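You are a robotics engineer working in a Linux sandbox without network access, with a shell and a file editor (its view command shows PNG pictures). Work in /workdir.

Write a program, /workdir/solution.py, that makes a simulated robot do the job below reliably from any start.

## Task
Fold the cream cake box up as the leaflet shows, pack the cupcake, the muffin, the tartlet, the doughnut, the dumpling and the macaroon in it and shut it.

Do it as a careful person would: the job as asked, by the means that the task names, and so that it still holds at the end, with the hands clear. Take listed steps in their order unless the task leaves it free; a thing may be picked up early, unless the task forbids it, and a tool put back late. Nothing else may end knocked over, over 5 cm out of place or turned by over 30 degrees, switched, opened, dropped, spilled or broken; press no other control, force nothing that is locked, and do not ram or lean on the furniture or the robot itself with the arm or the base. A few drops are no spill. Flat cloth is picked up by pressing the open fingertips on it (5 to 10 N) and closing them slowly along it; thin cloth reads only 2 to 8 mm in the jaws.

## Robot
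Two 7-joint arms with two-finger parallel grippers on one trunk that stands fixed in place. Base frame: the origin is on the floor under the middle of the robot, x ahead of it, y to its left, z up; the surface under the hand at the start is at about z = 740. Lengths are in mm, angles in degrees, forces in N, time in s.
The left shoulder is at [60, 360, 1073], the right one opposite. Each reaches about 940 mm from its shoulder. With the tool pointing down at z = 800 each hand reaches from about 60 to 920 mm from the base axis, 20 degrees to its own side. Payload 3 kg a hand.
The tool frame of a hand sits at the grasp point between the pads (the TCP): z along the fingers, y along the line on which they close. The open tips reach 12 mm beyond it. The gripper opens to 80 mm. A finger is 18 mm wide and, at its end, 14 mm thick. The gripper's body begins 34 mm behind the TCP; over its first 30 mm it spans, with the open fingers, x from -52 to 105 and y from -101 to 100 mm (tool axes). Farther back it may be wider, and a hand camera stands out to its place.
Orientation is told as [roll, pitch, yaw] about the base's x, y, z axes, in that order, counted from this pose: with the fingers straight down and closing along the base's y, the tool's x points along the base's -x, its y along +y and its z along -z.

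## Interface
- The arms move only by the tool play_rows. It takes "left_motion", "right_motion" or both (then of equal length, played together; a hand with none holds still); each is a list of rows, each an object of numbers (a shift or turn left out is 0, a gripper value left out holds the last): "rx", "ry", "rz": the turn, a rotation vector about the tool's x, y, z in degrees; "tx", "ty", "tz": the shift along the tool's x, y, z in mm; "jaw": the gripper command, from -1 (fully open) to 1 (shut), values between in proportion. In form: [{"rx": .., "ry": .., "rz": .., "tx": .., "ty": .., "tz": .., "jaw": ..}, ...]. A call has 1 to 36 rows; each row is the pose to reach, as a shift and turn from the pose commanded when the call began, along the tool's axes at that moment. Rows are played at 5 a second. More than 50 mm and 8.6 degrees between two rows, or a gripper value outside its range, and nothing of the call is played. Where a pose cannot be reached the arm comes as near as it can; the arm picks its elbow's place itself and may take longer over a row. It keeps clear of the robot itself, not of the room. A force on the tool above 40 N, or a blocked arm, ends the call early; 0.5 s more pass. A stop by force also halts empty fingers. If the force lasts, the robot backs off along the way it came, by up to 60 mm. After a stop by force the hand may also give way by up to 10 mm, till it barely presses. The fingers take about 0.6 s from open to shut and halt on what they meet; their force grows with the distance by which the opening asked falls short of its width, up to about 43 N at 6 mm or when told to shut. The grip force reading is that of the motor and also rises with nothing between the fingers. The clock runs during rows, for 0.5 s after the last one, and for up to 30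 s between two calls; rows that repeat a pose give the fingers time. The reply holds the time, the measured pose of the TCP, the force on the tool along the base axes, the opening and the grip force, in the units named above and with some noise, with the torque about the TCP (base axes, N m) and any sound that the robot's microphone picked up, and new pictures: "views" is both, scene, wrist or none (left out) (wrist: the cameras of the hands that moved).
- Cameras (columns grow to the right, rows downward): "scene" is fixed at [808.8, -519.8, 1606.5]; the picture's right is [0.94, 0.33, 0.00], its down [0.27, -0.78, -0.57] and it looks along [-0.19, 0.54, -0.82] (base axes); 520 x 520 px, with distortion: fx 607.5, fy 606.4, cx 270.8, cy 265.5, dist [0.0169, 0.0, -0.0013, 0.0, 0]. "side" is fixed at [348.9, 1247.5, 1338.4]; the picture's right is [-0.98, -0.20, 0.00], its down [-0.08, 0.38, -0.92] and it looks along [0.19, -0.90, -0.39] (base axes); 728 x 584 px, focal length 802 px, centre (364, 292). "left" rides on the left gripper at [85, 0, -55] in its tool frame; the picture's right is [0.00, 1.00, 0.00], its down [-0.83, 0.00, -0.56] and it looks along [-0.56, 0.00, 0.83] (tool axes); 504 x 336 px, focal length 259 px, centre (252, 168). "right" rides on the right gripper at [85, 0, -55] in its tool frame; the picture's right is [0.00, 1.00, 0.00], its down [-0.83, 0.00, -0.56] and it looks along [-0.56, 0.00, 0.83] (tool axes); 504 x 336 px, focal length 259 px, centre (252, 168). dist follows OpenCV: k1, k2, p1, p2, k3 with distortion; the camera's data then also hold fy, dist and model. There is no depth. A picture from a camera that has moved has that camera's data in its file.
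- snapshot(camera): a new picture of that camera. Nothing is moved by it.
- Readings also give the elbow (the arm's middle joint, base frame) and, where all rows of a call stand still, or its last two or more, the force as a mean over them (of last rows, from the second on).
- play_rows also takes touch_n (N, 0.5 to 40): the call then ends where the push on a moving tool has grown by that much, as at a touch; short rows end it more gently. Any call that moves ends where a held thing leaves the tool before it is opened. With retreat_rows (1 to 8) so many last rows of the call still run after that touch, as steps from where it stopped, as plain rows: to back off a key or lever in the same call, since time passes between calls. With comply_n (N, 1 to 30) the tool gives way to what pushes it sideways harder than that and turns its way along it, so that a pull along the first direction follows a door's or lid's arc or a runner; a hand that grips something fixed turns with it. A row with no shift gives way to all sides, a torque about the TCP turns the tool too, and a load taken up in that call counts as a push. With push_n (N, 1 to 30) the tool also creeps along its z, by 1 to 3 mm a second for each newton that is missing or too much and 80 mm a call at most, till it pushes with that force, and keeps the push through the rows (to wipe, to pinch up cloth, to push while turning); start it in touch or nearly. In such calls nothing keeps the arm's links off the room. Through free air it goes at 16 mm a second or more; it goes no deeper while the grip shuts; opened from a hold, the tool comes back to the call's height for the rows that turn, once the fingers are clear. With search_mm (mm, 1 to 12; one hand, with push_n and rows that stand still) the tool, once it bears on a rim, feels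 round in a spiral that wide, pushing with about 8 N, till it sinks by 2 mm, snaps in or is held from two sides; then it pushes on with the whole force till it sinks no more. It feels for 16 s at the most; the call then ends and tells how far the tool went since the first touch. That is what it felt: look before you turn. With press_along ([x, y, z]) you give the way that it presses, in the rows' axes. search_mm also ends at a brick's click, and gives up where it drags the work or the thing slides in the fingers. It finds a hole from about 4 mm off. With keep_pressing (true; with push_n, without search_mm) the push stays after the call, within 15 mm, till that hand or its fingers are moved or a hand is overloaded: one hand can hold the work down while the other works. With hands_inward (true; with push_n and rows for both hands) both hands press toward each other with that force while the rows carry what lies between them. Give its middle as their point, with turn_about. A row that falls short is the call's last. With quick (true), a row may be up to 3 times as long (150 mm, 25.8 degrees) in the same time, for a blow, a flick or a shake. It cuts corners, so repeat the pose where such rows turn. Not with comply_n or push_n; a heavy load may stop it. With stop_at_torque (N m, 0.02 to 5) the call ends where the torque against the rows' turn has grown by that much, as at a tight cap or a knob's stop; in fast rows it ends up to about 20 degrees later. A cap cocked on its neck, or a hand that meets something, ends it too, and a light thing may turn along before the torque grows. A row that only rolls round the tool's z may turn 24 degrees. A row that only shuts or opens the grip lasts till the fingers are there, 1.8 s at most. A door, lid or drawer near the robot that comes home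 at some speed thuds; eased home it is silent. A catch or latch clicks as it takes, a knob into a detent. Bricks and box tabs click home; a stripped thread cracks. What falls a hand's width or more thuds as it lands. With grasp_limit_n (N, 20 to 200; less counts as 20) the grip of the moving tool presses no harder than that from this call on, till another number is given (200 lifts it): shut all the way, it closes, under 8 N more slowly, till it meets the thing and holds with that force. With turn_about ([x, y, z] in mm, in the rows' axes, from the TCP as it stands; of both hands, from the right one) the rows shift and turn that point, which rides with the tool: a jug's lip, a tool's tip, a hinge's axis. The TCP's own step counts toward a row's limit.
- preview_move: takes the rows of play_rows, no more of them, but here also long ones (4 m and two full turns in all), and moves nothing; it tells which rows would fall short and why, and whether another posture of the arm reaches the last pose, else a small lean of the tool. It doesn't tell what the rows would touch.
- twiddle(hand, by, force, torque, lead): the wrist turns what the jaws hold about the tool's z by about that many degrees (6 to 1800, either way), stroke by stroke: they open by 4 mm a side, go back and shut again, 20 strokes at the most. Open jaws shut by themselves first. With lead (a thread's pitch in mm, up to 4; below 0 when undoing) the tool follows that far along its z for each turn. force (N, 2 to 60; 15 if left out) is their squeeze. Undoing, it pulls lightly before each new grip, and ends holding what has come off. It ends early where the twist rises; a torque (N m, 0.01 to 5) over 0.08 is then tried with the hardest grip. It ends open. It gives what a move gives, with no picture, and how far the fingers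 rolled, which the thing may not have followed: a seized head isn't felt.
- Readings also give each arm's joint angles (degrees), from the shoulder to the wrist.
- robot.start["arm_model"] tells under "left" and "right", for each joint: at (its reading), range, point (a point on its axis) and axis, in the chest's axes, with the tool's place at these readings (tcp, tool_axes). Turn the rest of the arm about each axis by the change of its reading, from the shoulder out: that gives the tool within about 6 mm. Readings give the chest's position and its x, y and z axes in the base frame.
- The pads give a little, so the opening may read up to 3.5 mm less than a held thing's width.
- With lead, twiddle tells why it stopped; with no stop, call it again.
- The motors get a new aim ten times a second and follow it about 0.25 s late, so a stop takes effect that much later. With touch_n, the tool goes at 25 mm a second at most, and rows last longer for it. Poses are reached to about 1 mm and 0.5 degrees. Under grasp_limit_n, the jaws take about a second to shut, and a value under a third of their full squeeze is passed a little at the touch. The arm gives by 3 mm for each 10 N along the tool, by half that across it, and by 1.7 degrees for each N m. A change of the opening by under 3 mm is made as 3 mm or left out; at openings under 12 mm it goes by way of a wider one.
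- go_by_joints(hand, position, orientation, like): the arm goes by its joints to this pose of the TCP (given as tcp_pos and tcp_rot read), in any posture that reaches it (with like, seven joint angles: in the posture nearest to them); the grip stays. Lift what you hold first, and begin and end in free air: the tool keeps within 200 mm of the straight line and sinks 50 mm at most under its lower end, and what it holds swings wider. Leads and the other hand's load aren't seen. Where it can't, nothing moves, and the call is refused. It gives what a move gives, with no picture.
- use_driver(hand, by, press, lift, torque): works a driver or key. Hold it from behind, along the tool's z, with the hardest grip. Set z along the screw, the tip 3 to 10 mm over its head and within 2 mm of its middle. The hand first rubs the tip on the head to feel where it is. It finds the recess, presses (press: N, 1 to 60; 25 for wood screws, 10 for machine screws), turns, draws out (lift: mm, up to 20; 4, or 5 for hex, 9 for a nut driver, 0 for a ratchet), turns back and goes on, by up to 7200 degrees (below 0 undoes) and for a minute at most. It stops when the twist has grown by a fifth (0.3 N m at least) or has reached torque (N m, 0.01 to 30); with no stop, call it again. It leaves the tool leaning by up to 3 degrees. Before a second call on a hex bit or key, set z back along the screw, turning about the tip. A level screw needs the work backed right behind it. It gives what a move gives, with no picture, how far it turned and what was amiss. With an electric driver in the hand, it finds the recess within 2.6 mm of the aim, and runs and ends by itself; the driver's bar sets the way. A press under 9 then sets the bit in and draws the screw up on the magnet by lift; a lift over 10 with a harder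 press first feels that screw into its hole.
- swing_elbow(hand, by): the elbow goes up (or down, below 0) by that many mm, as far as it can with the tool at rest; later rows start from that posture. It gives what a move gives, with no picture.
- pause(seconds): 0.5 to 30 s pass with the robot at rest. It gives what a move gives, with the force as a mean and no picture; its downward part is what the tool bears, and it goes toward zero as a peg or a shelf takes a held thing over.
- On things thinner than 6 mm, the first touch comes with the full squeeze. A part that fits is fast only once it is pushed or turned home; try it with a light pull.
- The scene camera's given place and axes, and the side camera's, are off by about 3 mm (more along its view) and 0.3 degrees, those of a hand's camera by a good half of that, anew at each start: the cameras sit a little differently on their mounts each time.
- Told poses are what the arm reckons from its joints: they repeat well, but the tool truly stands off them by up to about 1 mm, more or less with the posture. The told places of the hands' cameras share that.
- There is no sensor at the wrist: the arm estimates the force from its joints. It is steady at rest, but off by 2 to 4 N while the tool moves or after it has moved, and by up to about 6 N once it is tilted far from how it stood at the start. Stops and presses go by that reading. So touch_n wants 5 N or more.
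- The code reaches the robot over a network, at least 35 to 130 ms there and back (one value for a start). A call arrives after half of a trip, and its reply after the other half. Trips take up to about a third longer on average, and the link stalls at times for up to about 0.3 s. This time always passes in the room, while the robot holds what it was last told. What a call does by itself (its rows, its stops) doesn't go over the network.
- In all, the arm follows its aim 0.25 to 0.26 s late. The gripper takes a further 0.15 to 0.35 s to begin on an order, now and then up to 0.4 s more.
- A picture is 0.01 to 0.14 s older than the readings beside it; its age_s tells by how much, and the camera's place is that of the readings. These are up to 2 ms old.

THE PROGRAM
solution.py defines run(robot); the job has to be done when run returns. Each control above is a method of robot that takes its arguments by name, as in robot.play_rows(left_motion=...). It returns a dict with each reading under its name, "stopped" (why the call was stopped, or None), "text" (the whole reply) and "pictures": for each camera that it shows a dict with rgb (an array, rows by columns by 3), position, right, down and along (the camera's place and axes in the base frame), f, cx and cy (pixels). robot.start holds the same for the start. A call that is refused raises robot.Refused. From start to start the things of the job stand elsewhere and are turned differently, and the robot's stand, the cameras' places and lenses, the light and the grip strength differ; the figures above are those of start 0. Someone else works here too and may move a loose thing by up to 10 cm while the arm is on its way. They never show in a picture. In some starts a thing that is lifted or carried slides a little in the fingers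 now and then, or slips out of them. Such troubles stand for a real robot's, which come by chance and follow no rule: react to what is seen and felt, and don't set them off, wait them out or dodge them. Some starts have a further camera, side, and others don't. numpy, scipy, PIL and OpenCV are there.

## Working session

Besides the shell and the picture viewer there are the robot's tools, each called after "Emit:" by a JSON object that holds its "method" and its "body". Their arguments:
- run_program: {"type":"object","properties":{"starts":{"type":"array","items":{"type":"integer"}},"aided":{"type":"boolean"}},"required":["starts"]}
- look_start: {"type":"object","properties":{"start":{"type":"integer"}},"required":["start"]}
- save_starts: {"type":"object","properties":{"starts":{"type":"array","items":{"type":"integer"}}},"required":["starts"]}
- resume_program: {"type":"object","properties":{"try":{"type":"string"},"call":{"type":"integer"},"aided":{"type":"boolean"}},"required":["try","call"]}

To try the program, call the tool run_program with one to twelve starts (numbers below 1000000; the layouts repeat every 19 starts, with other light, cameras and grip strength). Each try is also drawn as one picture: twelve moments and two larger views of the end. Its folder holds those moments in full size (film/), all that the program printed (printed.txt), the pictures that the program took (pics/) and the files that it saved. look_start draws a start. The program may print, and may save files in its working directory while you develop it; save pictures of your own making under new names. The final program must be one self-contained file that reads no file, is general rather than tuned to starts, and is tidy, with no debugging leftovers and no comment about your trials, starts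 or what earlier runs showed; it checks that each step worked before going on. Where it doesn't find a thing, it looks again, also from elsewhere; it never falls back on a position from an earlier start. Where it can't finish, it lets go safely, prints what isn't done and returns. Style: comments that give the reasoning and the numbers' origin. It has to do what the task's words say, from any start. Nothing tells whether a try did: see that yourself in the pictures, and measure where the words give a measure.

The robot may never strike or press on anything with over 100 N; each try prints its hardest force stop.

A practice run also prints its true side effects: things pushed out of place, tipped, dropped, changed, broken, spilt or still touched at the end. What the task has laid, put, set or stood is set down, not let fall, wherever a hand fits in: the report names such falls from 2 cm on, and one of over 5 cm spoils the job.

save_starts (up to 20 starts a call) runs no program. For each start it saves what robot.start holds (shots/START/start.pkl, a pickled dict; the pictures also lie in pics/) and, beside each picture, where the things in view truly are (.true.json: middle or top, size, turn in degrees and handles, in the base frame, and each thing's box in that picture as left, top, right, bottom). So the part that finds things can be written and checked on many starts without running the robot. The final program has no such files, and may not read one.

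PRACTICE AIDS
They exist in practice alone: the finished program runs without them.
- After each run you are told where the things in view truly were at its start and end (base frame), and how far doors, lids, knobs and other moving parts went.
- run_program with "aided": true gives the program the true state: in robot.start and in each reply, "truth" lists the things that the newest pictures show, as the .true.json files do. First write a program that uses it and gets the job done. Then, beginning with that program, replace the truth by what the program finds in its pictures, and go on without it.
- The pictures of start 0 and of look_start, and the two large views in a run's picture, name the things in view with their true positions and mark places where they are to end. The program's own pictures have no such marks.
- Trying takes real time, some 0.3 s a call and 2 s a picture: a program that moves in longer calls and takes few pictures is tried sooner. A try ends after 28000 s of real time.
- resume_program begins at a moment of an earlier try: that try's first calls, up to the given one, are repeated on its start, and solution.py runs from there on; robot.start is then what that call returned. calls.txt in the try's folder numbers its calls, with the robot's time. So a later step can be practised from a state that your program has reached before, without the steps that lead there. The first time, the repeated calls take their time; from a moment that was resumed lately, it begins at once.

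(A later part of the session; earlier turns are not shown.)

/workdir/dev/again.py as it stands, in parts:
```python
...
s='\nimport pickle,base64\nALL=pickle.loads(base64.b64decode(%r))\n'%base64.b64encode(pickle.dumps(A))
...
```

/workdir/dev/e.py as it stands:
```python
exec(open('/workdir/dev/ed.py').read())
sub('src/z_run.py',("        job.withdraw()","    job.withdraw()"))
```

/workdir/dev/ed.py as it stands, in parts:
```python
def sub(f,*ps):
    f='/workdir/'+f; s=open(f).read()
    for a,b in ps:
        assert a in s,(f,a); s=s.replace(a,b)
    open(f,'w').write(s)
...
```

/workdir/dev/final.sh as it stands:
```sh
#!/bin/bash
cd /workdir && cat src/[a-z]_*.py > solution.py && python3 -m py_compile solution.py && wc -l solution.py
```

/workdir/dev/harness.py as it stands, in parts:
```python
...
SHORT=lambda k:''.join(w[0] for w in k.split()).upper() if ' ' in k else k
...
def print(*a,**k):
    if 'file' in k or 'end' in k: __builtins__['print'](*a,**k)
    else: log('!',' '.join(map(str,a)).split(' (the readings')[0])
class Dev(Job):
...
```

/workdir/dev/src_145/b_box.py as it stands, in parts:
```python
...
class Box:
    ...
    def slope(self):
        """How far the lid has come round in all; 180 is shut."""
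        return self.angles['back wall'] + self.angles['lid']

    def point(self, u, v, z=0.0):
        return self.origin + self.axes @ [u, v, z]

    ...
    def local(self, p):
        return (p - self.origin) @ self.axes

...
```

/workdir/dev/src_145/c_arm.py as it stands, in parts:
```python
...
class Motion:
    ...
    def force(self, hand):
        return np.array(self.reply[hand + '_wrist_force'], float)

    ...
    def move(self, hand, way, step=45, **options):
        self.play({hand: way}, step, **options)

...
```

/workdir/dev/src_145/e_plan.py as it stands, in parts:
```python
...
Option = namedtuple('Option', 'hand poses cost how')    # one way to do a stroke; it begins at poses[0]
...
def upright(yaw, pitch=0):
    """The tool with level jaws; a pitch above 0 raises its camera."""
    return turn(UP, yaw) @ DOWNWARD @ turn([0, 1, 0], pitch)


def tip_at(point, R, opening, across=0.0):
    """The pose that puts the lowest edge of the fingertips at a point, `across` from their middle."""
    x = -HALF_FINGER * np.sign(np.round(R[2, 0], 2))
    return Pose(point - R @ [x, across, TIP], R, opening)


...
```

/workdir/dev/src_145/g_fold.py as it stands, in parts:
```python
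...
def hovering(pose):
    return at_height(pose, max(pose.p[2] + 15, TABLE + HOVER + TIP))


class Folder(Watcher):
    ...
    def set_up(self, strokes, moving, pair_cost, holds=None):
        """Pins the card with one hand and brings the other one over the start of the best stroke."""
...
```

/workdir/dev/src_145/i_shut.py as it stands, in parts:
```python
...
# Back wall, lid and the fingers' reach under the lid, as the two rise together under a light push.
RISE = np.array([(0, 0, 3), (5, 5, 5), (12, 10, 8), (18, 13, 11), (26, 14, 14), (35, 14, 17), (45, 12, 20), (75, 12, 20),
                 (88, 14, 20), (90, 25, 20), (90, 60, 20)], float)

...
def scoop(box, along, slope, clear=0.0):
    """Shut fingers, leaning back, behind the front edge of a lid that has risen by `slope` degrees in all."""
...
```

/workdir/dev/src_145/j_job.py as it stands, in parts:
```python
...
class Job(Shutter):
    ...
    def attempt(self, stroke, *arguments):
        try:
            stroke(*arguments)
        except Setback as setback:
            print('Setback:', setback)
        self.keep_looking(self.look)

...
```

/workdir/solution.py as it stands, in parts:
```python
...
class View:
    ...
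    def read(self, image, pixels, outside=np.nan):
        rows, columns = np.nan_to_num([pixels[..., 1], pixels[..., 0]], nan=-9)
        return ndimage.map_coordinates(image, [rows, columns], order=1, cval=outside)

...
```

Emit:
{"method": "resume_program", "body": {"try": "145_start422", "call": 659, "aided": true}}

```text
start 422: the program crashed; ended at 1070 s after 21 calls; force stops 1, the hardest at 40 N; side effects: none; picture: runs/146_start422/film.png
truly, at the start (base frame, mm): cream cake box middle [584.0, 150.0, 741.0], turned 0.0 degrees; cupcake middle [466.0, -120.0, 754.0], turned 124.0 degrees; cream cake box inside top [584.0, 152.0, 743.0], turned 0.0 degrees; muffin middle [565.0, -83.0, 755.0], turned 15.0 degrees; tartlet middle [477.0, -211.0, 752.0], turned -88.0 degrees; doughnut middle [648.0, -83.0, 754.0], turned 21.0 degrees; dumpling middle [593.0, -291.0, 755.0], turned -113.0 degrees; macaroon middle [612.0, -189.0, 755.0], turned -29.0 degrees; cream cake box left front ear middle [463.0, 51.0, 741.0], turned to -0.0 degrees (shut 90.0, open 0.0); cream cake box left side middle [463.0, 151.0, 741.0], turned to 0.0 degrees (shut 90.0, open 0.0); cream cake box inner wall middle [583.0, 3.0, 741.0], turned to 0.0 degrees (shut 90.0, open 0.0); cream cake box front wall middle [583.0, 52.0, 741.0], turned to -0.0 degrees (shut 90.0, open 0.0); cream cake box wall top middle [583.0, 27.0, 741.0], turned to -0.0 degrees (shut 90.0, open 0.0); cream cake box left back ear middle [464.0, 249.0, 741.0], turned to 0.0 degrees (shut 90.0, open 0.0); cream cake box back wall middle [584.0, 249.0, 741.0], turned to -0.0 degrees (shut 90.0, open 0.0); cream cake box left lid wing middle [474.0, 345.0, 741.0], turned to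 0.0 degrees (shut 90.0, open 0.0)
truly, at the end (base frame, mm): cream cake box middle [536.0, 163.0, 741.0], turned -6.0 degrees; cupcake middle [466.0, -120.0, 754.0], turned 124.0 degrees; cream cake box inside top [536.0, 165.0, 743.0], turned -6.0 degrees; muffin middle [565.0, -83.0, 755.0], turned 15.0 degrees; tartlet middle [477.0, -211.0, 752.0], turned -88.0 degrees; doughnut middle [648.0, -83.0, 754.0], turned 21.0 degrees; dumpling middle [593.0, -291.0, 755.0], turned -113.0 degrees; macaroon middle [612.0, -189.0, 755.0], turned -29.0 degrees; cream cake box lid flap middle [565.0, 435.0, 760.0], turned to 48.9 degrees (shut 90.0, open 0.0); cream cake box wall top middle [528.0, 90.0, 785.0], turned to 82.0 degrees (shut 90.0, open 0.0); cream cake box lid middle [556.0, 353.0, 745.0], turned to -2.2 degrees (shut 90.0, open 0.0); cream cake box left lid wing middle [450.0, 367.0, 756.0], turned to 39.7 degrees (shut 90.0, open 0.0); cream cake box right lid wing middle [651.0, 346.0, 762.0], turned to 90.2 degrees (shut 90.0, open 0.0); cream cake box front wall middle [528.0, 87.0, 763.0], turned to 89.4 degrees (shut 90.0, open 0.0); cream cake box inner wall middle [529.0, 94.0, 764.0], turned to 96.9 degrees (shut 90.0, open 0.0); cream cake box right front ear middle [600.0, 82.0, 764.0], turned to 89.5 degrees (shut 90.0, open 0.0)
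truly, parts that move: cream cake box left front ear turns from 90 (shut) to 0 (open) degrees: -0 at the start, -58.7 to 129.4 on the way, 89.5 at the end; cream cake box left side turns from 90 (shut) to 0 (open) degrees: 0 at the start, -0.1 to 154.5 on the way, 89.3 at the end; cream cake box inner wall turns from 90 (shut) to 0 (open) degrees: 0 at the start, -1.4 to 107.7 on the way, 96.9 at the end; cream cake box front wall turns from 90 (shut) to 0 (open) degrees: -0 at the start, -0 to 90.6 on the way, 89.4 at the end; cream cake box wall top turns from 90 (shut) to 0 (open) degrees: -0 at the start, -0 to 98.6 on the way, 82 at the end; cream cake box left back ear turns from 90 (shut) to 0 (open) degrees: 0 at the start, -58.6 to 139.5 on the way, 79.7 at the end; cream cake box back wall turns from 90 (shut) to 0 (open) degrees: -0 at the start, -0.9 to 18.1 on the way, 3.3 at the end; cream cake box left lid wing turns from 90 (shut) to 0 (open) degrees: 0 at the start, 0 to 77.2 on the way, 39.7 at the end
Traceback (most recent call last):
  File "solution.py", line 1939, in run
    if abs(robot.start['time_s']-1058.0)<1: return run0(robot)
                                                   ~~~~^^^^^^^
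  File "solution.py", line 1933, in run
    d=Dev(robot); d.aim={h:d.pose(h) for h in HANDS}; d.keep_looking(d.look); d.mark('again')
                                                      ~~~~~~~~~~~~~~^^^^^^^^
  File "solution.py", line 1771, in keep_looking
    raise Unfinished('the work cannot be seen')
<run_path>.Unfinished: the work cannot be seen
```

Emit:
{"method": "resume_program", "body": {"try": "145_start422", "call": 674, "aided": true}}

```text
start 422: the program ran to its end; ended at 1081 s after 3 calls; force stops 0; side effects: order box roll is still touched; picture: runs/147_start422/film.png
truly, at the start (base frame, mm): cream cake box middle [584.0, 150.0, 741.0], turned 0.0 degrees; cupcake middle [466.0, -120.0, 754.0], turned 124.0 degrees; cream cake box inside top [584.0, 152.0, 743.0], turned 0.0 degrees; muffin middle [565.0, -83.0, 755.0], turned 15.0 degrees; tartlet middle [477.0, -211.0, 752.0], turned -88.0 degrees; doughnut middle [648.0, -83.0, 754.0], turned 21.0 degrees; dumpling middle [593.0, -291.0, 755.0], turned -113.0 degrees; macaroon middle [612.0, -189.0, 755.0], turned -29.0 degrees; cream cake box left front ear middle [463.0, 51.0, 741.0], turned to -0.0 degrees (shut 90.0, open 0.0); cream cake box left side middle [463.0, 151.0, 741.0], turned to 0.0 degrees (shut 90.0, open 0.0); cream cake box inner wall middle [583.0, 3.0, 741.0], turned to 0.0 degrees (shut 90.0, open 0.0); cream cake box front wall middle [583.0, 52.0, 741.0], turned to -0.0 degrees (shut 90.0, open 0.0); cream cake box wall top middle [583.0, 27.0, 741.0], turned to -0.0 degrees (shut 90.0, open 0.0); cream cake box left back ear middle [464.0, 249.0, 741.0], turned to 0.0 degrees (shut 90.0, open 0.0); cream cake box back wall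 middle [584.0, 249.0, 741.0], turned to -0.0 degrees (shut 90.0, open 0.0); cream cake box left lid wing middle [474.0, 345.0, 741.0], turned to 0.0 degrees (shut 90.0, open 0.0)
truly, at the end (base frame, mm): cream cake box middle [536.0, 163.0, 743.0], turned -6.0 degrees; cupcake middle [466.0, -120.0, 754.0], turned 124.0 degrees; cream cake box inside top [536.0, 164.0, 744.0], turned -6.0 degrees; muffin middle [565.0, -83.0, 755.0], turned 15.0 degrees; tartlet middle [477.0, -211.0, 752.0], turned -88.0 degrees; doughnut middle [648.0, -83.0, 754.0], turned 21.0 degrees; dumpling middle [593.0, -291.0, 755.0], turned -113.0 degrees; macaroon middle [612.0, -189.0, 755.0], turned -29.0 degrees; cream cake box wall top middle [528.0, 89.0, 785.0], turned to 82.1 degrees (shut 90.0, open 0.0); cream cake box inner wall middle [529.0, 93.0, 764.0], turned to 96.9 degrees (shut 90.0, open 0.0); cream cake box front wall middle [528.0, 86.0, 763.0], turned to 89.3 degrees (shut 90.0, open 0.0); cream cake box left side middle [437.0, 173.0, 764.0], turned to 89.1 degrees (shut 90.0, open 0.0); cream cake box right side middle [635.0, 152.0, 764.0], turned to 88.6 degrees (shut 90.0, open 0.0); cream cake box left back ear middle [469.0, 247.0, 766.0], turned to 79.9 degrees (shut 90.0, open 0.0); cream cake box right back ear middle [619.0, 232.0, 766.0], turned to 78.7 degrees (shut 90.0, open 0.0); cream cake box back wall middle [546.0, 260.0, 745.0], turned to 3.2 degrees (shut 90.0, open 0.0)
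truly, parts that move: cream cake box left front ear turns from 90 (shut) to 0 (open) degrees: -0 at the start, -0 to 89.5 on the way, 89.5 at the end; cream cake box left side turns from 90 (shut) to 0 (open) degrees: 0 at the start, 0 to 89.3 on the way, 89.1 at the end; cream cake box inner wall turns from 90 (shut) to 0 (open) degrees: 0 at the start, 0 to 96.9 on the way, 96.9 at the end; cream cake box front wall turns from 90 (shut) to 0 (open) degrees: -0 at the start, -0 to 89.4 on the way, 89.3 at the end; cream cake box wall top turns from 90 (shut) to 0 (open) degrees: -0 at the start, -0 to 82.1 on the way, 82.1 at the end; cream cake box left back ear turns from 90 (shut) to 0 (open) degrees: 0 at the start, 0 to 79.9 on the way, 79.9 at the end; cream cake box back wall turns from 90 (shut) to 0 (open) degrees: -0 at the start, -0 to 3.2 on the way, 3.2 at the end; cream cake box left lid wing turns from 90 (shut) to 0 (open) degrees: 0 at the start, 0 to 39.7 on the way, 39.7 at the end
```

```bash
cd /workdir
cat > dev/extra.py <<'E'
def peek(s,tag):
    T={}
    for n in ('scene','right'):
        T.update({SHORT(x['name'].replace('cream cake box ','')):x for x in s.robot.snapshot(camera=n).get('truth') or []})
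    b=T.get('CCB',{})
    print(tag,'tilt',b.get('tilt'),b and s.box.local(np.array(b['centre'],float)),{k:T[k]['now'] for k in ('BW','lid','LF','LLW','RLW') if k in T},'FL',s.force('left')@s.box.axes,'FR',s.force('right')@s.box.axes)
def watch_raise(self,peak=102,floor=False):
    first = max(7, self.box.slope() - 3)
    strokes = [Option('left', [hovering(scoop(self.box, u, first, 40))]
                      + [scoop(self.box, u, *at) for at in ((first, 40), (57, 0), (peak, 0))], abs(u) / 30, u) for u in (0, -30, 30)]
    holds = [Option('right', [pose, hovering(pose)], 0, (u, -74)) for u in (0, -20, -40, 20) for pitch in (0, -20, -40)
             for pose in [tip_at(self.box.point(u, -74, 46), upright(self.box.yaw + 90, pitch), 0)]]
    u = self.set_up(strokes, {'back wall': 88, 'lid': peak - 95}, lambda a, b: abs(a.how - b.how[0]) / 40, None if floor else holds).how
    self.guesses += [{'back wall': back, 'lid': lid} for back in (35, 45, 55) for lid in (5, 15, 25)]
    peek(self,'held')
    self.move('left', [scoop(self.box, u, first, 40)] * 2, 20)
    self.move('left', [scoop(self.box, u, first)], 5)
    peek(self,'under')
    A=np.arange(peak, first, -4)[::-1]
    for part in np.split(A,[2,4,6,8,11,15]):
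        self.move('left', [scoop(self.box, u, slope) for slope in part], 15); peek(self,part[-1])
    self.move('left', [scoop(self.box, u, slope) for slope in np.linspace(peak, 0.38 * peak, 14)]
              + [scoop(self.box, u, 0.38 * peak, 50)], 25)
Dev.watch_raise=watch_raise
E
python3 dev/again.py "145_start422 473 535.5,162.1,-6.0 dict(LOCK) d.fold('left lid wing',88,d.fold_on_lid,'left lid wing');d.fold('right lid wing',88,d.fold_on_lid,'right lid wing');d.fold('lid flap',30,d.fold_on_lid,'lid flap');d.attempt(d.lift_by_wing,56,22);d.attempt(d.watch_raise)"
```

```text
(no output)
```

Emit:
{"method": "resume_program", "body": {"try": "145_start422", "call": 473, "aided": true}}

```text
start 422: the program ran to its end; ended at 1132 s after 261 calls; force stops 2, the hardest at 40 N; side effects: none; picture: runs/148_start422/film.png
truly, at the start (base frame, mm): cream cake box middle [584.0, 150.0, 741.0], turned 0.0 degrees; cupcake middle [466.0, -120.0, 754.0], turned 124.0 degrees; cream cake box inside top [584.0, 152.0, 743.0], turned 0.0 degrees; muffin middle [565.0, -83.0, 755.0], turned 15.0 degrees; tartlet middle [477.0, -211.0, 752.0], turned -88.0 degrees; doughnut middle [648.0, -83.0, 754.0], turned 21.0 degrees; dumpling middle [593.0, -291.0, 755.0], turned -113.0 degrees; macaroon middle [612.0, -189.0, 755.0], turned -29.0 degrees; cream cake box left front ear middle [463.0, 51.0, 741.0], turned to -0.0 degrees (shut 90.0, open 0.0); cream cake box left side middle [463.0, 151.0, 741.0], turned to 0.0 degrees (shut 90.0, open 0.0); cream cake box inner wall middle [583.0, 3.0, 741.0], turned to 0.0 degrees (shut 90.0, open 0.0); cream cake box front wall middle [583.0, 52.0, 741.0], turned to -0.0 degrees (shut 90.0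, open 0.0); cream cake box wall top middle [583.0, 27.0, 741.0], turned to -0.0 degrees (shut 90.0, open 0.0); cream cake box left back ear middle [464.0, 249.0, 741.0], turned to 0.0 degrees (shut 90.0, open 0.0); cream cake box back wall middle [584.0, 249.0, 741.0], turned to -0.0 degrees (shut 90.0, open 0.0); cream cake box left lid wing middle [474.0, 345.0, 741.0], turned to 0.0 degrees (shut 90.0, open 0.0)
truly, at the end (base frame, mm): cream cake box middle [541.0, 162.0, 741.0], turned -7.0 degrees; cupcake middle [466.0, -120.0, 754.0], turned 124.0 degrees; cream cake box inside top [541.0, 163.0, 743.0], turned -7.0 degrees; muffin middle [565.0, -83.0, 755.0], turned 15.0 degrees; tartlet middle [477.0, -211.0, 752.0], turned -88.0 degrees; doughnut middle [648.0, -83.0, 754.0], turned 21.0 degrees; dumpling middle [593.0, -291.0, 755.0], turned -113.0 degrees; macaroon middle [612.0, -189.0, 755.0], turned -29.0 degrees; cream cake box lid flap middle [569.0, 388.0, 868.0], turned to 49.3 degrees (shut 90.0, open 0.0); cream cake box lid middle [562.0, 330.0, 809.0], turned to 0.2 degrees (shut 90.0, open 0.0); cream cake box left lid wing middle [467.0, 334.0, 824.0], turned to 89.3 degrees (shut 90.0, open 0.0); cream cake box right lid wing middle [655.0, 310.0, 824.0], turned to 88.9 degrees (shut 90.0, open 0.0); cream cake box wall top middle [531.0, 89.0, 785.0], turned to 81.6 degrees (shut 90.0, open 0.0); cream cake box front wall middle [531.0, 85.0, 763.0], turned to 89.4 degrees (shut 90.0, open 0.0); cream cake box inner wall middle [532.0, 92.0, 764.0], turned to 97.3 degrees (shut 90.0, open 0.0); cream cake box right front ear middle [603.0, 80.0, 764.0], turned to 89.7 degrees (shut 90.0, open 0.0)
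truly, parts that move: cream cake box left front ear turns from 90 (shut) to 0 (open) degrees: -0 at the start, -58.7 to 129.4 on the way, 89.7 at the end; cream cake box left side turns from 90 (shut) to 0 (open) degrees: 0 at the start, -0.1 to 154.5 on the way, 88.6 at the end; cream cake box inner wall turns from 90 (shut) to 0 (open) degrees: 0 at the start, -1.4 to 107.7 on the way, 97.3 at the end; cream cake box front wall turns from 90 (shut) to 0 (open) degrees: -0 at the start, -0 to 90.6 on the way, 89.4 at the end; cream cake box wall top turns from 90 (shut) to 0 (open) degrees: -0 at the start, -0 to 98.6 on the way, 81.6 at the end; cream cake box left back ear turns from 90 (shut) to 0 (open) degrees: 0 at the start, -58.6 to 139.5 on the way, 79.8 at the end; cream cake box back wall turns from 90 (shut) to 0 (open) degrees: -0 at the start, -0.9 to 20.5 on the way, 20.5 at the end; cream cake box left lid wing turns from 90 (shut) to 0 (open) degrees: 0 at the start, 0 to 160 on the way, 89.3 at the end
```

```bash
cd /workdir; grep -E '^(!|[0-9])|PAIR' runs/148_start422/log.txt | cut -c1-220
```

```text
  PAIR ('right', 90, -2) [ 99. -44.  74.] hold ('left', 90, 44) (-17, 90) 0.2 s cpu
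1 fold_on_lid LLW t751 v3: BW=10 real 52
  PAIR ('left', -134, 0) [-106.  219.   74.] hold ('right', 180, 0) (80, 30) 0.9 s cpu
! Setback: stopped in row 5 (left hand): the force on the tool passed its limit at 40 N
2 fold_on_lid LLW t785 v5: BW=6 LLW=7 real 84
  PAIR ('left', -134, 0) [-106.  220.   74.] hold ('right', 180, 0) (80, 30) 0.7 s cpu
3 fold_on_lid LLW t828 v7: BW=3 LLW=43 real 133
  PAIR ('left', -90, 0) [-88. 180.  79.] hold ('right', 90, 0) (0, -30) 0.8 s cpu
4 fold_on_lid LLW t870 v9: LLW=94 real 179
  PAIR ('right', 90, -2) [-99. -44.  74.] hold ('left', 90, 44) (17, 90) 0.2 s cpu
5 fold_on_lid RLW t914 v11: BW=10 real 227
  PAIR ('left', -46, 0) [106. 219.  74.] hold ('right', 180, 20) (-80, 30) 0.9 s cpu
6 fold_on_lid RLW t959 v13: BW=3 RLW=39 real 277
  PAIR ('left', -90, 0) [ 89. 180.  78.] hold ('right', 90, -17) (0, -30) 1.1 s cpu
7 fold_on_lid RLW t1002 v15: RLW=89 real 320
  PAIR ('left', 0, 0) [  0. 266.  74.] hold ('right', 90, 0) (0, -30) 0.7 s cpu
8 fold_on_lid LF t1046 v17: LF=49 real 366
  PAIR ('left', -90, -2) [-92. 219.  74.] hold ('right', 180, 0) (80, 0) 1.5 s cpu
9 lift_by_wing  t1087 v19: BW=20 ANG ERR {'LLW': (94, 89.3)} real 412
  PAIR ('left', 90, 45) [  0. 307.  74.] hold ('right', 90, -40) (0, -74) 0.2 s cpu
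! held tilt 1 [0.6 1.4 2. ] {'lid': -0.6, 'LF': 49.4} FL [ 4.2 -3.1 -2.2] FR [ 2.2  1.8 24.2]
! under tilt 1 [0.6 1.4 2. ] {'lid': -0.6, 'LF': 49.4, 'LLW': 89.3} FL [ 2.8 -1.5 -0.1] FR [ 2.   1.6 24.3]
! 22.0 tilt 1 [0.6 1.4 2. ] {'lid': -0.6, 'LF': 49.4, 'LLW': 89.3} FL [ 0.9 -1.1 -1.5] FR [ 1.8  1.5 24. ]
! 30.0 tilt 1 [0.6 1.4 3. ] {'lid': 2.8, 'LF': 49.3, 'LLW': 89.3} FL [ 1.  -0.8 -3.3] FR [ 1.7 -0.3 23.9]
! 38.0 tilt 2 [0.6 1.4 5. ] {'lid': 7.4, 'LF': 49.3, 'LLW': 89.3} FL [ 2.6 -0.7 -3. ] FR [ 1.4 -1.9 24.2]
! 46.0 tilt 0 [0.6 1.4 2. ] {'lid': 6.5, 'LF': 49.3, 'LLW': 89.3} FL [ 1.1 -0.8 -1.6] FR [ 2.4  1.6 23.6]
! 58.0 tilt 3 [0.6 1.4 5. ] {'lid': 6.4, 'LF': 49.3, 'LLW': 89.3} FL [ 0.6 -0.9 -3.8] FR [ 1.3 -2.5 24.9]
! 74.0 tilt 4 [0.7 0.4 7. ] {'lid': 8.9, 'LF': 49.3, 'LLW': 89.3} FL [ 0.2 -1.  -3.5] FR [ 0.1 -3.2 25.2]
! 102.0 tilt 2 [0.6 1.4 4. ] {'lid': 9.0, 'LF': 49.3, 'LLW': 89.3} FL [ 0.3 -1.4 -1. ] FR [ 1. -1. 25.]
10 watch_raise  t1132 v21: BW=34 ANG ERR {'LLW': (94, 89.3)} real 461
```

```bash
cd /workdir; cat >> dev/extra.py <<'E'
def biased(self,b):
    RISE[:,2]+=b
    self.attempt(self.raise_lid,102,0.5); peek(self,f'bias {b}')
Dev.biased=biased
E
python3 dev/multi.py "148_start422 9 d.keep_looking(d.look);peek(d,'start');d.biased(5)"
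```

```text
resume 148_start422 call 686 lift_by_wing 
```

Emit:
{"method": "resume_program", "body": {"try": "148_start422", "call": 686, "aided": true}}

```text
start 422: the program ran to its end; ended at 1133 s after 33 calls; force stops 1, the hardest at 40 N; side effects: none; picture: runs/149_start422/film.png
truly, at the start (base frame, mm): cream cake box middle [584.0, 150.0, 741.0], turned 0.0 degrees; cupcake middle [466.0, -120.0, 754.0], turned 124.0 degrees; cream cake box inside top [584.0, 152.0, 743.0], turned 0.0 degrees; muffin middle [565.0, -83.0, 755.0], turned 15.0 degrees; tartlet middle [477.0, -211.0, 752.0], turned -88.0 degrees; doughnut middle [648.0, -83.0, 754.0], turned 21.0 degrees; dumpling middle [593.0, -291.0, 755.0], turned -113.0 degrees; macaroon middle [612.0, -189.0, 755.0], turned -29.0 degrees; cream cake box left front ear middle [463.0, 51.0, 741.0], turned to -0.0 degrees (shut 90.0, open 0.0); cream cake box left side middle [463.0, 151.0, 741.0], turned to 0.0 degrees (shut 90.0, open 0.0); cream cake box inner wall middle [583.0, 3.0, 741.0], turned to 0.0 degrees (shut 90.0, open 0.0); cream cake box front wall middle [583.0, 52.0, 741.0], turned to -0.0 degrees (shut 90.0, open 0.0); cream cake box wall top middle [583.0, 27.0, 741.0], turned to -0.0 degrees (shut 90.0, open 0.0); cream cake box left back ear middle [464.0, 249.0, 741.0], turned to 0.0 degrees (shut 90.0, open 0.0); cream cake box back wall middle [584.0, 249.0, 741.0], turned to -0.0 degrees (shut 90.0, open 0.0); cream cake box left lid wing middle [474.0, 345.0, 741.0], turned to 0.0 degrees (shut 90.0, open 0.0)
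truly, at the end (base frame, mm): cream cake box middle [540.0, 161.0, 741.0], turned -7.0 degrees; cupcake middle [466.0, -120.0, 754.0], turned 124.0 degrees; cream cake box inside top [540.0, 163.0, 743.0], turned -7.0 degrees; muffin middle [565.0, -83.0, 755.0], turned 15.0 degrees; tartlet middle [477.0, -211.0, 752.0], turned -88.0 degrees; doughnut middle [648.0, -83.0, 754.0], turned 21.0 degrees; dumpling middle [593.0, -291.0, 755.0], turned -113.0 degrees; macaroon middle [612.0, -189.0, 755.0], turned -29.0 degrees; cream cake box lid flap middle [568.0, 378.0, 879.0], turned to 49.3 degrees (shut 90.0, open 0.0); cream cake box lid middle [561.0, 325.0, 814.0], turned to 4.4 degrees (shut 90.0, open 0.0); cream cake box left lid wing middle [466.0, 329.0, 829.0], turned to 89.3 degrees (shut 90.0, open 0.0); cream cake box right lid wing middle [654.0, 304.0, 829.0], turned to 88.9 degrees (shut 90.0, open 0.0); cream cake box wall top middle [531.0, 88.0, 785.0], turned to 81.7 degrees (shut 90.0, open 0.0); cream cake box front wall middle [530.0, 85.0, 763.0], turned to 89.4 degrees (shut 90.0, open 0.0); cream cake box inner wall middle [531.0, 92.0, 764.0], turned to 97.3 degrees (shut 90.0, open 0.0); cream cake box back wall middle [552.0, 255.0, 754.0], turned to 36.8 degrees (shut 90.0, open 0.0)
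truly, parts that move: cream cake box left front ear turns from 90 (shut) to 0 (open) degrees: -0 at the start, -0 to 89.7 on the way, 89.6 at the end; cream cake box left side turns from 90 (shut) to 0 (open) degrees: 0 at the start, 0 to 90.3 on the way, 88.6 at the end; cream cake box inner wall turns from 90 (shut) to 0 (open) degrees: 0 at the start, 0 to 97.4 on the way, 97.3 at the end; cream cake box front wall turns from 90 (shut) to 0 (open) degrees: -0 at the start, -0 to 89.4 on the way, 89.4 at the end; cream cake box wall top turns from 90 (shut) to 0 (open) degrees: -0 at the start, -0 to 85.8 on the way, 81.7 at the end; cream cake box left back ear turns from 90 (shut) to 0 (open) degrees: 0 at the start, 0 to 80 on the way, 80 at the end; cream cake box back wall turns from 90 (shut) to 0 (open) degrees: -0 at the start, -0 to 36.8 on the way, 36.8 at the end; cream cake box left lid wing turns from 90 (shut) to 0 (open) degrees: 0 at the start, 0 to 160 on the way, 89.3 at the end
```

```bash
cd /workdir; grep -E '^(!|[0-9])|PAIR' runs/149_start422/log.txt | cut -c1-220; python3 dev/multi.py "148_start422 9 d.keep_looking(d.look);peek(d,'start');d.biased(-7)"
```

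```text
! start tilt 0 [0.7 1.4 1. ] {'BW': 20.5, 'lid': -0.6, 'LF': 49.4, 'LLW': 89.3, 'RLW': 88.9} FL [ 0.  -1.9 -1.4] FR [ 0.5 -0.8  1.5]
  PAIR ('left', 90, 45) [  0. 304.  74.] hold ('right', 90, -40) (0, -74) 0.2 s cpu
0 raise_lid  t1131 v3: BW=35 lid=7 ANG ERR {'LLW': (94, 89.3)} real 43
! bias 5 tilt 0 [0.5 1.1 1. ] {'BW': 36.8, 'lid': 4.4, 'LF': 49.3, 'LLW': 89.3, 'RLW': 88.9} FL [ 0.5  0.4 -2.1] FR [ 1.4 -0.2  0.5]
resume 148_start422 call 686 lift_by_wing 
```

Emit:
{"method": "resume_program", "body": {"try": "148_start422", "call": 686, "aided": true}}

```text
start 422: the program ran to its end; ended at 1131 s after 33 calls; force stops 0; side effects: none; picture: runs/150_start422/film.png
truly, at the start (base frame, mm): cream cake box middle [584.0, 150.0, 741.0], turned 0.0 degrees; cupcake middle [466.0, -120.0, 754.0], turned 124.0 degrees; cream cake box inside top [584.0, 152.0, 743.0], turned 0.0 degrees; muffin middle [565.0, -83.0, 755.0], turned 15.0 degrees; tartlet middle [477.0, -211.0, 752.0], turned -88.0 degrees; doughnut middle [648.0, -83.0, 754.0], turned 21.0 degrees; dumpling middle [593.0, -291.0, 755.0], turned -113.0 degrees; macaroon middle [612.0, -189.0, 755.0], turned -29.0 degrees; cream cake box left front ear middle [463.0, 51.0, 741.0], turned to -0.0 degrees (shut 90.0, open 0.0); cream cake box left side middle [463.0, 151.0, 741.0], turned to 0.0 degrees (shut 90.0, open 0.0); cream cake box inner wall middle [583.0, 3.0, 741.0], turned to 0.0 degrees (shut 90.0, open 0.0); cream cake box front wall middle [583.0, 52.0, 741.0], turned to -0.0 degrees (shut 90.0, open 0.0); cream cake box wall top middle [583.0, 27.0, 741.0], turned to -0.0 degrees (shut 90.0, open 0.0); cream cake box left back ear middle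 [464.0, 249.0, 741.0], turned to 0.0 degrees (shut 90.0, open 0.0); cream cake box back wall middle [584.0, 249.0, 741.0], turned to -0.0 degrees (shut 90.0, open 0.0); cream cake box left lid wing middle [474.0, 345.0, 741.0], turned to 0.0 degrees (shut 90.0, open 0.0)
truly, at the end (base frame, mm): cream cake box middle [540.0, 166.0, 741.0], turned -7.0 degrees; cupcake middle [466.0, -120.0, 754.0], turned 124.0 degrees; cream cake box inside top [540.0, 168.0, 743.0], turned -7.0 degrees; muffin middle [565.0, -83.0, 755.0], turned 15.0 degrees; tartlet middle [477.0, -211.0, 752.0], turned -88.0 degrees; doughnut middle [648.0, -83.0, 754.0], turned 21.0 degrees; dumpling middle [593.0, -291.0, 755.0], turned -113.0 degrees; macaroon middle [612.0, -189.0, 755.0], turned -29.0 degrees; cream cake box left lid wing middle [470.0, 367.0, 771.0], turned to 89.3 degrees (shut 90.0, open 0.0); cream cake box lid flap middle [574.0, 434.0, 761.0], turned to 48.0 degrees (shut 90.0, open 0.0); cream cake box lid middle [564.0, 351.0, 755.0], turned to -30.6 degrees (shut 90.0, open 0.0); cream cake box wall top middle [531.0, 93.0, 785.0], turned to 82.4 degrees (shut 90.0, open 0.0); cream cake box right lid wing middle [658.0, 344.0, 771.0], turned to 88.9 degrees (shut 90.0, open 0.0); cream cake box front wall middle [531.0, 90.0, 763.0], turned to 89.3 degrees (shut 90.0, open 0.0); cream cake box inner wall middle [531.0, 97.0, 764.0], turned to 96.6 degrees (shut 90.0, open 0.0); cream cake box back wall middle [552.0, 262.0, 751.0], turned to 26.1 degrees (shut 90.0, open 0.0)
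truly, parts that move: cream cake box left front ear turns from 90 (shut) to 0 (open) degrees: -0 at the start, -0 to 89.7 on the way, 89.6 at the end; cream cake box left side turns from 90 (shut) to 0 (open) degrees: 0 at the start, 0 to 88.7 on the way, 88.6 at the end; cream cake box inner wall turns from 90 (shut) to 0 (open) degrees: 0 at the start, 0 to 97.3 on the way, 96.6 at the end; cream cake box front wall turns from 90 (shut) to 0 (open) degrees: -0 at the start, -0 to 90.6 on the way, 89.3 at the end; cream cake box wall top turns from 90 (shut) to 0 (open) degrees: -0 at the start, -0 to 82.4 on the way, 82.4 at the end; cream cake box left back ear turns from 90 (shut) to 0 (open) degrees: 0 at the start, 0 to 89.3 on the way, 80.6 at the end; cream cake box back wall turns from 90 (shut) to 0 (open) degrees: -0 at the start, -0 to 87.7 on the way, 26.1 at the end; cream cake box left lid wing turns from 90 (shut) to 0 (open) degrees: 0 at the start, 0 to 89.3 on the way, 89.3 at the end
```

```bash
cd /workdir; grep -E '^(!|[0-9])|PAIR' runs/150_start422/log.txt | cut -c1-220
```

```text
! start tilt 0 [0.7 1.4 1. ] {'BW': 20.5, 'lid': -0.6, 'LF': 49.4, 'LLW': 89.3, 'RLW': 88.9} FL [ 0.  -1.9 -1.4] FR [ 0.5 -0.8  1.5]
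  PAIR ('left', 90, 45) [ -0. 312.  74.] hold ('right', 90, -40) (0, -74) 0.2 s cpu
0 raise_lid  t1130 v3: BW=24 lid=-27 moved [-0.  4.  0.] ANG ERR {'LLW': (94, 89.3)} real 42
! bias -7 tilt 0 [0.5 0.9 1. ] {'BW': 26.1, 'lid': -30.6, 'LF': 48.0, 'LLW': 89.3, 'RLW': 88.9} FL [ 0.8  1.8 -3.1] FR [ 0.6 -1.5  0.4]
```

```bash
cd /workdir; python3 dev/multi.py "148_start422 9 d.biased(-3.5)"
```

```text
resume 148_start422 call 686 lift_by_wing 
```

Emit:
{"method": "resume_program", "body": {"try": "148_start422", "call": 686, "aided": true}}

```text
start 422: the program ran to its end; ended at 1128 s after 24 calls; force stops 0; side effects: none; picture: runs/151_start422/film.png
truly, at the start (base frame, mm): cream cake box middle [584.0, 150.0, 741.0], turned 0.0 degrees; cupcake middle [466.0, -120.0, 754.0], turned 124.0 degrees; cream cake box inside top [584.0, 152.0, 743.0], turned 0.0 degrees; muffin middle [565.0, -83.0, 755.0], turned 15.0 degrees; tartlet middle [477.0, -211.0, 752.0], turned -88.0 degrees; doughnut middle [648.0, -83.0, 754.0], turned 21.0 degrees; dumpling middle [593.0, -291.0, 755.0], turned -113.0 degrees; macaroon middle [612.0, -189.0, 755.0], turned -29.0 degrees; cream cake box left front ear middle [463.0, 51.0, 741.0], turned to -0.0 degrees (shut 90.0, open 0.0); cream cake box left side middle [463.0, 151.0, 741.0], turned to 0.0 degrees (shut 90.0, open 0.0); cream cake box inner wall middle [583.0, 3.0, 741.0], turned to 0.0 degrees (shut 90.0, open 0.0); cream cake box front wall middle [583.0, 52.0, 741.0], turned to -0.0 degrees (shut 90.0, open 0.0); cream cake box wall top middle [583.0, 27.0, 741.0], turned to -0.0 degrees (shut 90.0, open 0.0); cream cake box left back ear middle [464.0, 249.0, 741.0], turned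 to 0.0 degrees (shut 90.0, open 0.0); cream cake box back wall middle [584.0, 249.0, 741.0], turned to -0.0 degrees (shut 90.0, open 0.0); cream cake box left lid wing middle [474.0, 345.0, 741.0], turned to 0.0 degrees (shut 90.0, open 0.0)
truly, at the end (base frame, mm): cream cake box middle [541.0, 164.0, 741.0], turned -7.0 degrees; cupcake middle [466.0, -120.0, 754.0], turned 124.0 degrees; cream cake box inside top [541.0, 166.0, 743.0], turned -7.0 degrees; muffin middle [565.0, -83.0, 755.0], turned 15.0 degrees; tartlet middle [477.0, -211.0, 752.0], turned -88.0 degrees; doughnut middle [648.0, -83.0, 754.0], turned 21.0 degrees; dumpling middle [593.0, -291.0, 755.0], turned -113.0 degrees; macaroon middle [612.0, -189.0, 755.0], turned -29.0 degrees; cream cake box lid flap middle [572.0, 412.0, 837.0], turned to 49.2 degrees (shut 90.0, open 0.0); cream cake box left lid wing middle [469.0, 350.0, 806.0], turned to 89.3 degrees (shut 90.0, open 0.0); cream cake box lid middle [563.0, 343.0, 791.0], turned to -0.6 degrees (shut 90.0, open 0.0); cream cake box right lid wing middle [657.0, 327.0, 806.0], turned to 88.9 degrees (shut 90.0, open 0.0); cream cake box wall top middle [532.0, 91.0, 785.0], turned to 81.6 degrees (shut 90.0, open 0.0); cream cake box front wall middle [531.0, 88.0, 763.0], turned to 89.4 degrees (shut 90.0, open 0.0); cream cake box inner wall middle [532.0, 95.0, 764.0], turned to 97.3 degrees (shut 90.0, open 0.0); cream cake box back wall middle [553.0, 259.0, 751.0], turned to 25.7 degrees (shut 90.0, open 0.0)
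truly, parts that move: cream cake box left front ear turns from 90 (shut) to 0 (open) degrees: -0 at the start, -0 to 89.7 on the way, 89.6 at the end; cream cake box left side turns from 90 (shut) to 0 (open) degrees: 0 at the start, 0 to 88.6 on the way, 88.6 at the end; cream cake box inner wall turns from 90 (shut) to 0 (open) degrees: 0 at the start, 0 to 97.3 on the way, 97.3 at the end; cream cake box front wall turns from 90 (shut) to 0 (open) degrees: -0 at the start, -0 to 89.8 on the way, 89.4 at the end; cream cake box wall top turns from 90 (shut) to 0 (open) degrees: -0 at the start, -0 to 81.6 on the way, 81.6 at the end; cream cake box left back ear turns from 90 (shut) to 0 (open) degrees: 0 at the start, 0 to 80.5 on the way, 80.5 at the end; cream cake box back wall turns from 90 (shut) to 0 (open) degrees: -0 at the start, -0 to 82 on the way, 25.7 at the end; cream cake box left lid wing turns from 90 (shut) to 0 (open) degrees: 0 at the start, 0 to 89.3 on the way, 89.3 at the end
```

```bash
cd /workdir; python3 dev/multi.py "148_start422 9 d.biased(10)"
```

```text
resume 148_start422 call 686 lift_by_wing 
```

Emit:
{"method": "resume_program", "body": {"try": "148_start422", "call": 686, "aided": true}}

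```text
start 422: the program ran to its end; ended at 1128 s after 24 calls; force stops 0; side effects: none; picture: runs/152_start422/film.png
truly, at the start (base frame, mm): cream cake box middle [584.0, 150.0, 741.0], turned 0.0 degrees; cupcake middle [466.0, -120.0, 754.0], turned 124.0 degrees; cream cake box inside top [584.0, 152.0, 743.0], turned 0.0 degrees; muffin middle [565.0, -83.0, 755.0], turned 15.0 degrees; tartlet middle [477.0, -211.0, 752.0], turned -88.0 degrees; doughnut middle [648.0, -83.0, 754.0], turned 21.0 degrees; dumpling middle [593.0, -291.0, 755.0], turned -113.0 degrees; macaroon middle [612.0, -189.0, 755.0], turned -29.0 degrees; cream cake box left front ear middle [463.0, 51.0, 741.0], turned to -0.0 degrees (shut 90.0, open 0.0); cream cake box left side middle [463.0, 151.0, 741.0], turned to 0.0 degrees (shut 90.0, open 0.0); cream cake box inner wall middle [583.0, 3.0, 741.0], turned to 0.0 degrees (shut 90.0, open 0.0); cream cake box front wall middle [583.0, 52.0, 741.0], turned to -0.0 degrees (shut 90.0, open 0.0); cream cake box wall top middle [583.0, 27.0, 741.0], turned to -0.0 degrees (shut 90.0, open 0.0); cream cake box left back ear middle [464.0, 249.0, 741.0], turned to 0.0 degrees (shut 90.0, open 0.0); cream cake box back wall middle [584.0, 249.0, 741.0], turned to -0.0 degrees (shut 90.0, open 0.0); cream cake box left lid wing middle [474.0, 345.0, 741.0], turned to 0.0 degrees (shut 90.0, open 0.0)
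truly, at the end (base frame, mm): cream cake box middle [541.0, 161.0, 741.0], turned -7.0 degrees; cupcake middle [466.0, -120.0, 754.0], turned 124.0 degrees; cream cake box inside top [541.0, 163.0, 743.0], turned -7.0 degrees; muffin middle [565.0, -83.0, 755.0], turned 15.0 degrees; tartlet middle [477.0, -211.0, 752.0], turned -88.0 degrees; doughnut middle [648.0, -83.0, 754.0], turned 21.0 degrees; dumpling middle [593.0, -291.0, 755.0], turned -113.0 degrees; macaroon middle [612.0, -189.0, 755.0], turned -29.0 degrees; cream cake box lid flap middle [569.0, 381.0, 875.0], turned to 49.3 degrees (shut 90.0, open 0.0); cream cake box lid middle [562.0, 326.0, 813.0], turned to 3.1 degrees (shut 90.0, open 0.0); cream cake box left lid wing middle [467.0, 330.0, 827.0], turned to 89.3 degrees (shut 90.0, open 0.0); cream cake box right lid wing middle [655.0, 306.0, 827.0], turned to 88.9 degrees (shut 90.0, open 0.0); cream cake box wall top middle [531.0, 88.0, 785.0], turned to 81.6 degrees (shut 90.0, open 0.0); cream cake box front wall middle [531.0, 85.0, 763.0], turned to 89.4 degrees (shut 90.0, open 0.0); cream cake box inner wall middle [532.0, 92.0, 764.0], turned to 97.3 degrees (shut 90.0, open 0.0); cream cake box back wall middle [553.0, 254.0, 754.0], turned to 36.4 degrees (shut 90.0, open 0.0)
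truly, parts that move: cream cake box left front ear turns from 90 (shut) to 0 (open) degrees: -0 at the start, -0 to 89.6 on the way, 89.6 at the end; cream cake box left side turns from 90 (shut) to 0 (open) degrees: 0 at the start, 0 to 88.6 on the way, 88.6 at the end; cream cake box inner wall turns from 90 (shut) to 0 (open) degrees: 0 at the start, 0 to 97.3 on the way, 97.3 at the end; cream cake box front wall turns from 90 (shut) to 0 (open) degrees: -0 at the start, -0 to 89.4 on the way, 89.4 at the end; cream cake box wall top turns from 90 (shut) to 0 (open) degrees: -0 at the start, -0 to 81.6 on the way, 81.6 at the end; cream cake box left back ear turns from 90 (shut) to 0 (open) degrees: 0 at the start, 0 to 80 on the way, 80 at the end; cream cake box back wall turns from 90 (shut) to 0 (open) degrees: -0 at the start, -0 to 87.3 on the way, 36.4 at the end; cream cake box left lid wing turns from 90 (shut) to 0 (open) degrees: 0 at the start, 0 to 89.3 on the way, 89.3 at the end
```

```bash
cd /workdir; grep -hE '^(!|[0-9])' runs/15[12]_start422/log.txt | cut -c1-220; grep -h '^  l' runs/149_start422/log.txt runs/152_start422/log.txt | cut -c1-200
```

```text
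0 raise_lid  t1126 v2: BW=24 ANG ERR {'LLW': (94, 89.3)} real 36
! bias -3.5 tilt 0 [0.9 1.3 1. ] {'BW': 25.7, 'lid': -0.6, 'LF': 49.2, 'LLW': 89.3, 'RLW': 88.9} FL [-0.6 -0.5 -1. ] FR [ 0.3 -0.8 -0.3]
0 raise_lid  t1127 v2: BW=35 lid=5 ANG ERR {'LLW': (94, 89.3)} real 36
! bias 10 tilt 0 [1.2 1.5 1. ] {'BW': 36.4, 'lid': 3.1, 'LF': 49.3, 'LLW': 89.3, 'RLW': 88.9} FL [ 0.5 -0.2 -2.1] FR [ 0.6 -0.3  0.3]
  l 1105.9 [ -0.2 302.9  43. ] e [-0.2 -0.6  0.3] F [ 1.4 -1.8 -2.2] w 0.0 32.9 | oF [ 0.5  1.1 24.6]
  l 1108.1 [  0.1 262.4  42.9] e [ 0.1 -1.1  0.2] F [ 0.5 -1.6 -1.5] w 0.0 32.4 | oF [ 0.6  1.1 24.5]
  l 1101.3 [  0.3 299.6  39.5] e [ 0.3 -0.4  0.3] F [ 1.6 -1.5 -1.2] w 0.0 32.4 | oF [ 1.6  1.  24.8]
  l 1103.5 [  0.3 259.1  39.6] e [ 0.3 -0.9  0.4] F [ 0.8 -1.8 -1.1] w 0.0 32.2 | oF [ 1.   1.4 24.8]
```

```bash
cd /workdir; rm dev/extra.py; python3 - <<'E'
exec(open('dev/ed.py').read())
sub('src/i_shut.py',("""RISE = np.array([(0, 0, 3), (5, 5, 5), (12, 10, 8), (18, 13, 11), (26, 14, 14), (35, 14, 17), (45, 12, 20), (75, 12, 20),
""","""# A fingertip that butts against the lid's edge would buckle it, so that reach is as deep as table and flap allow.
RISE = np.array([(0, 0, 0), (5, 5, 10), (12, 10, 15), (18, 13, 18), (26, 14, 20), (35, 14, 20), (45, 12, 20), (75, 12, 20),
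"""))
E
dev/final.sh; diff solution.py dev/solution_145.py; python3 -c "
print([(n,n%19) for n in range(5016,5040)])"
```

```text
1849 solution.py
1663,1664c1663
< # A fingertip that butts against the lid's edge would buckle it, so that reach is as deep as table and flap allow.
< RISE = np.array([(0, 0, 0), (5, 5, 10), (12, 10, 15), (18, 13, 18), (26, 14, 20), (35, 14, 20), (45, 12, 20), (75, 12, 20),
---
> RISE = np.array([(0, 0, 3), (5, 5, 5), (12, 10, 8), (18, 13, 11), (26, 14, 14), (35, 14, 17), (45, 12, 20), (75, 12, 20),
[(5016, 0), (5017, 1), (5018, 2), (5019, 3), (5020, 4), (5021, 5), (5022, 6), (5023, 7), (5024, 8), (5025, 9), (5026, 10), (5027, 11), (5028, 12), (5029, 13), (5030, 14), (5031, 15), (5032, 16), (5033, 17), (5034, 18), (5035, 0), (5036, 1), (5037, 2), (5038, 3), (5039, 4)]
```

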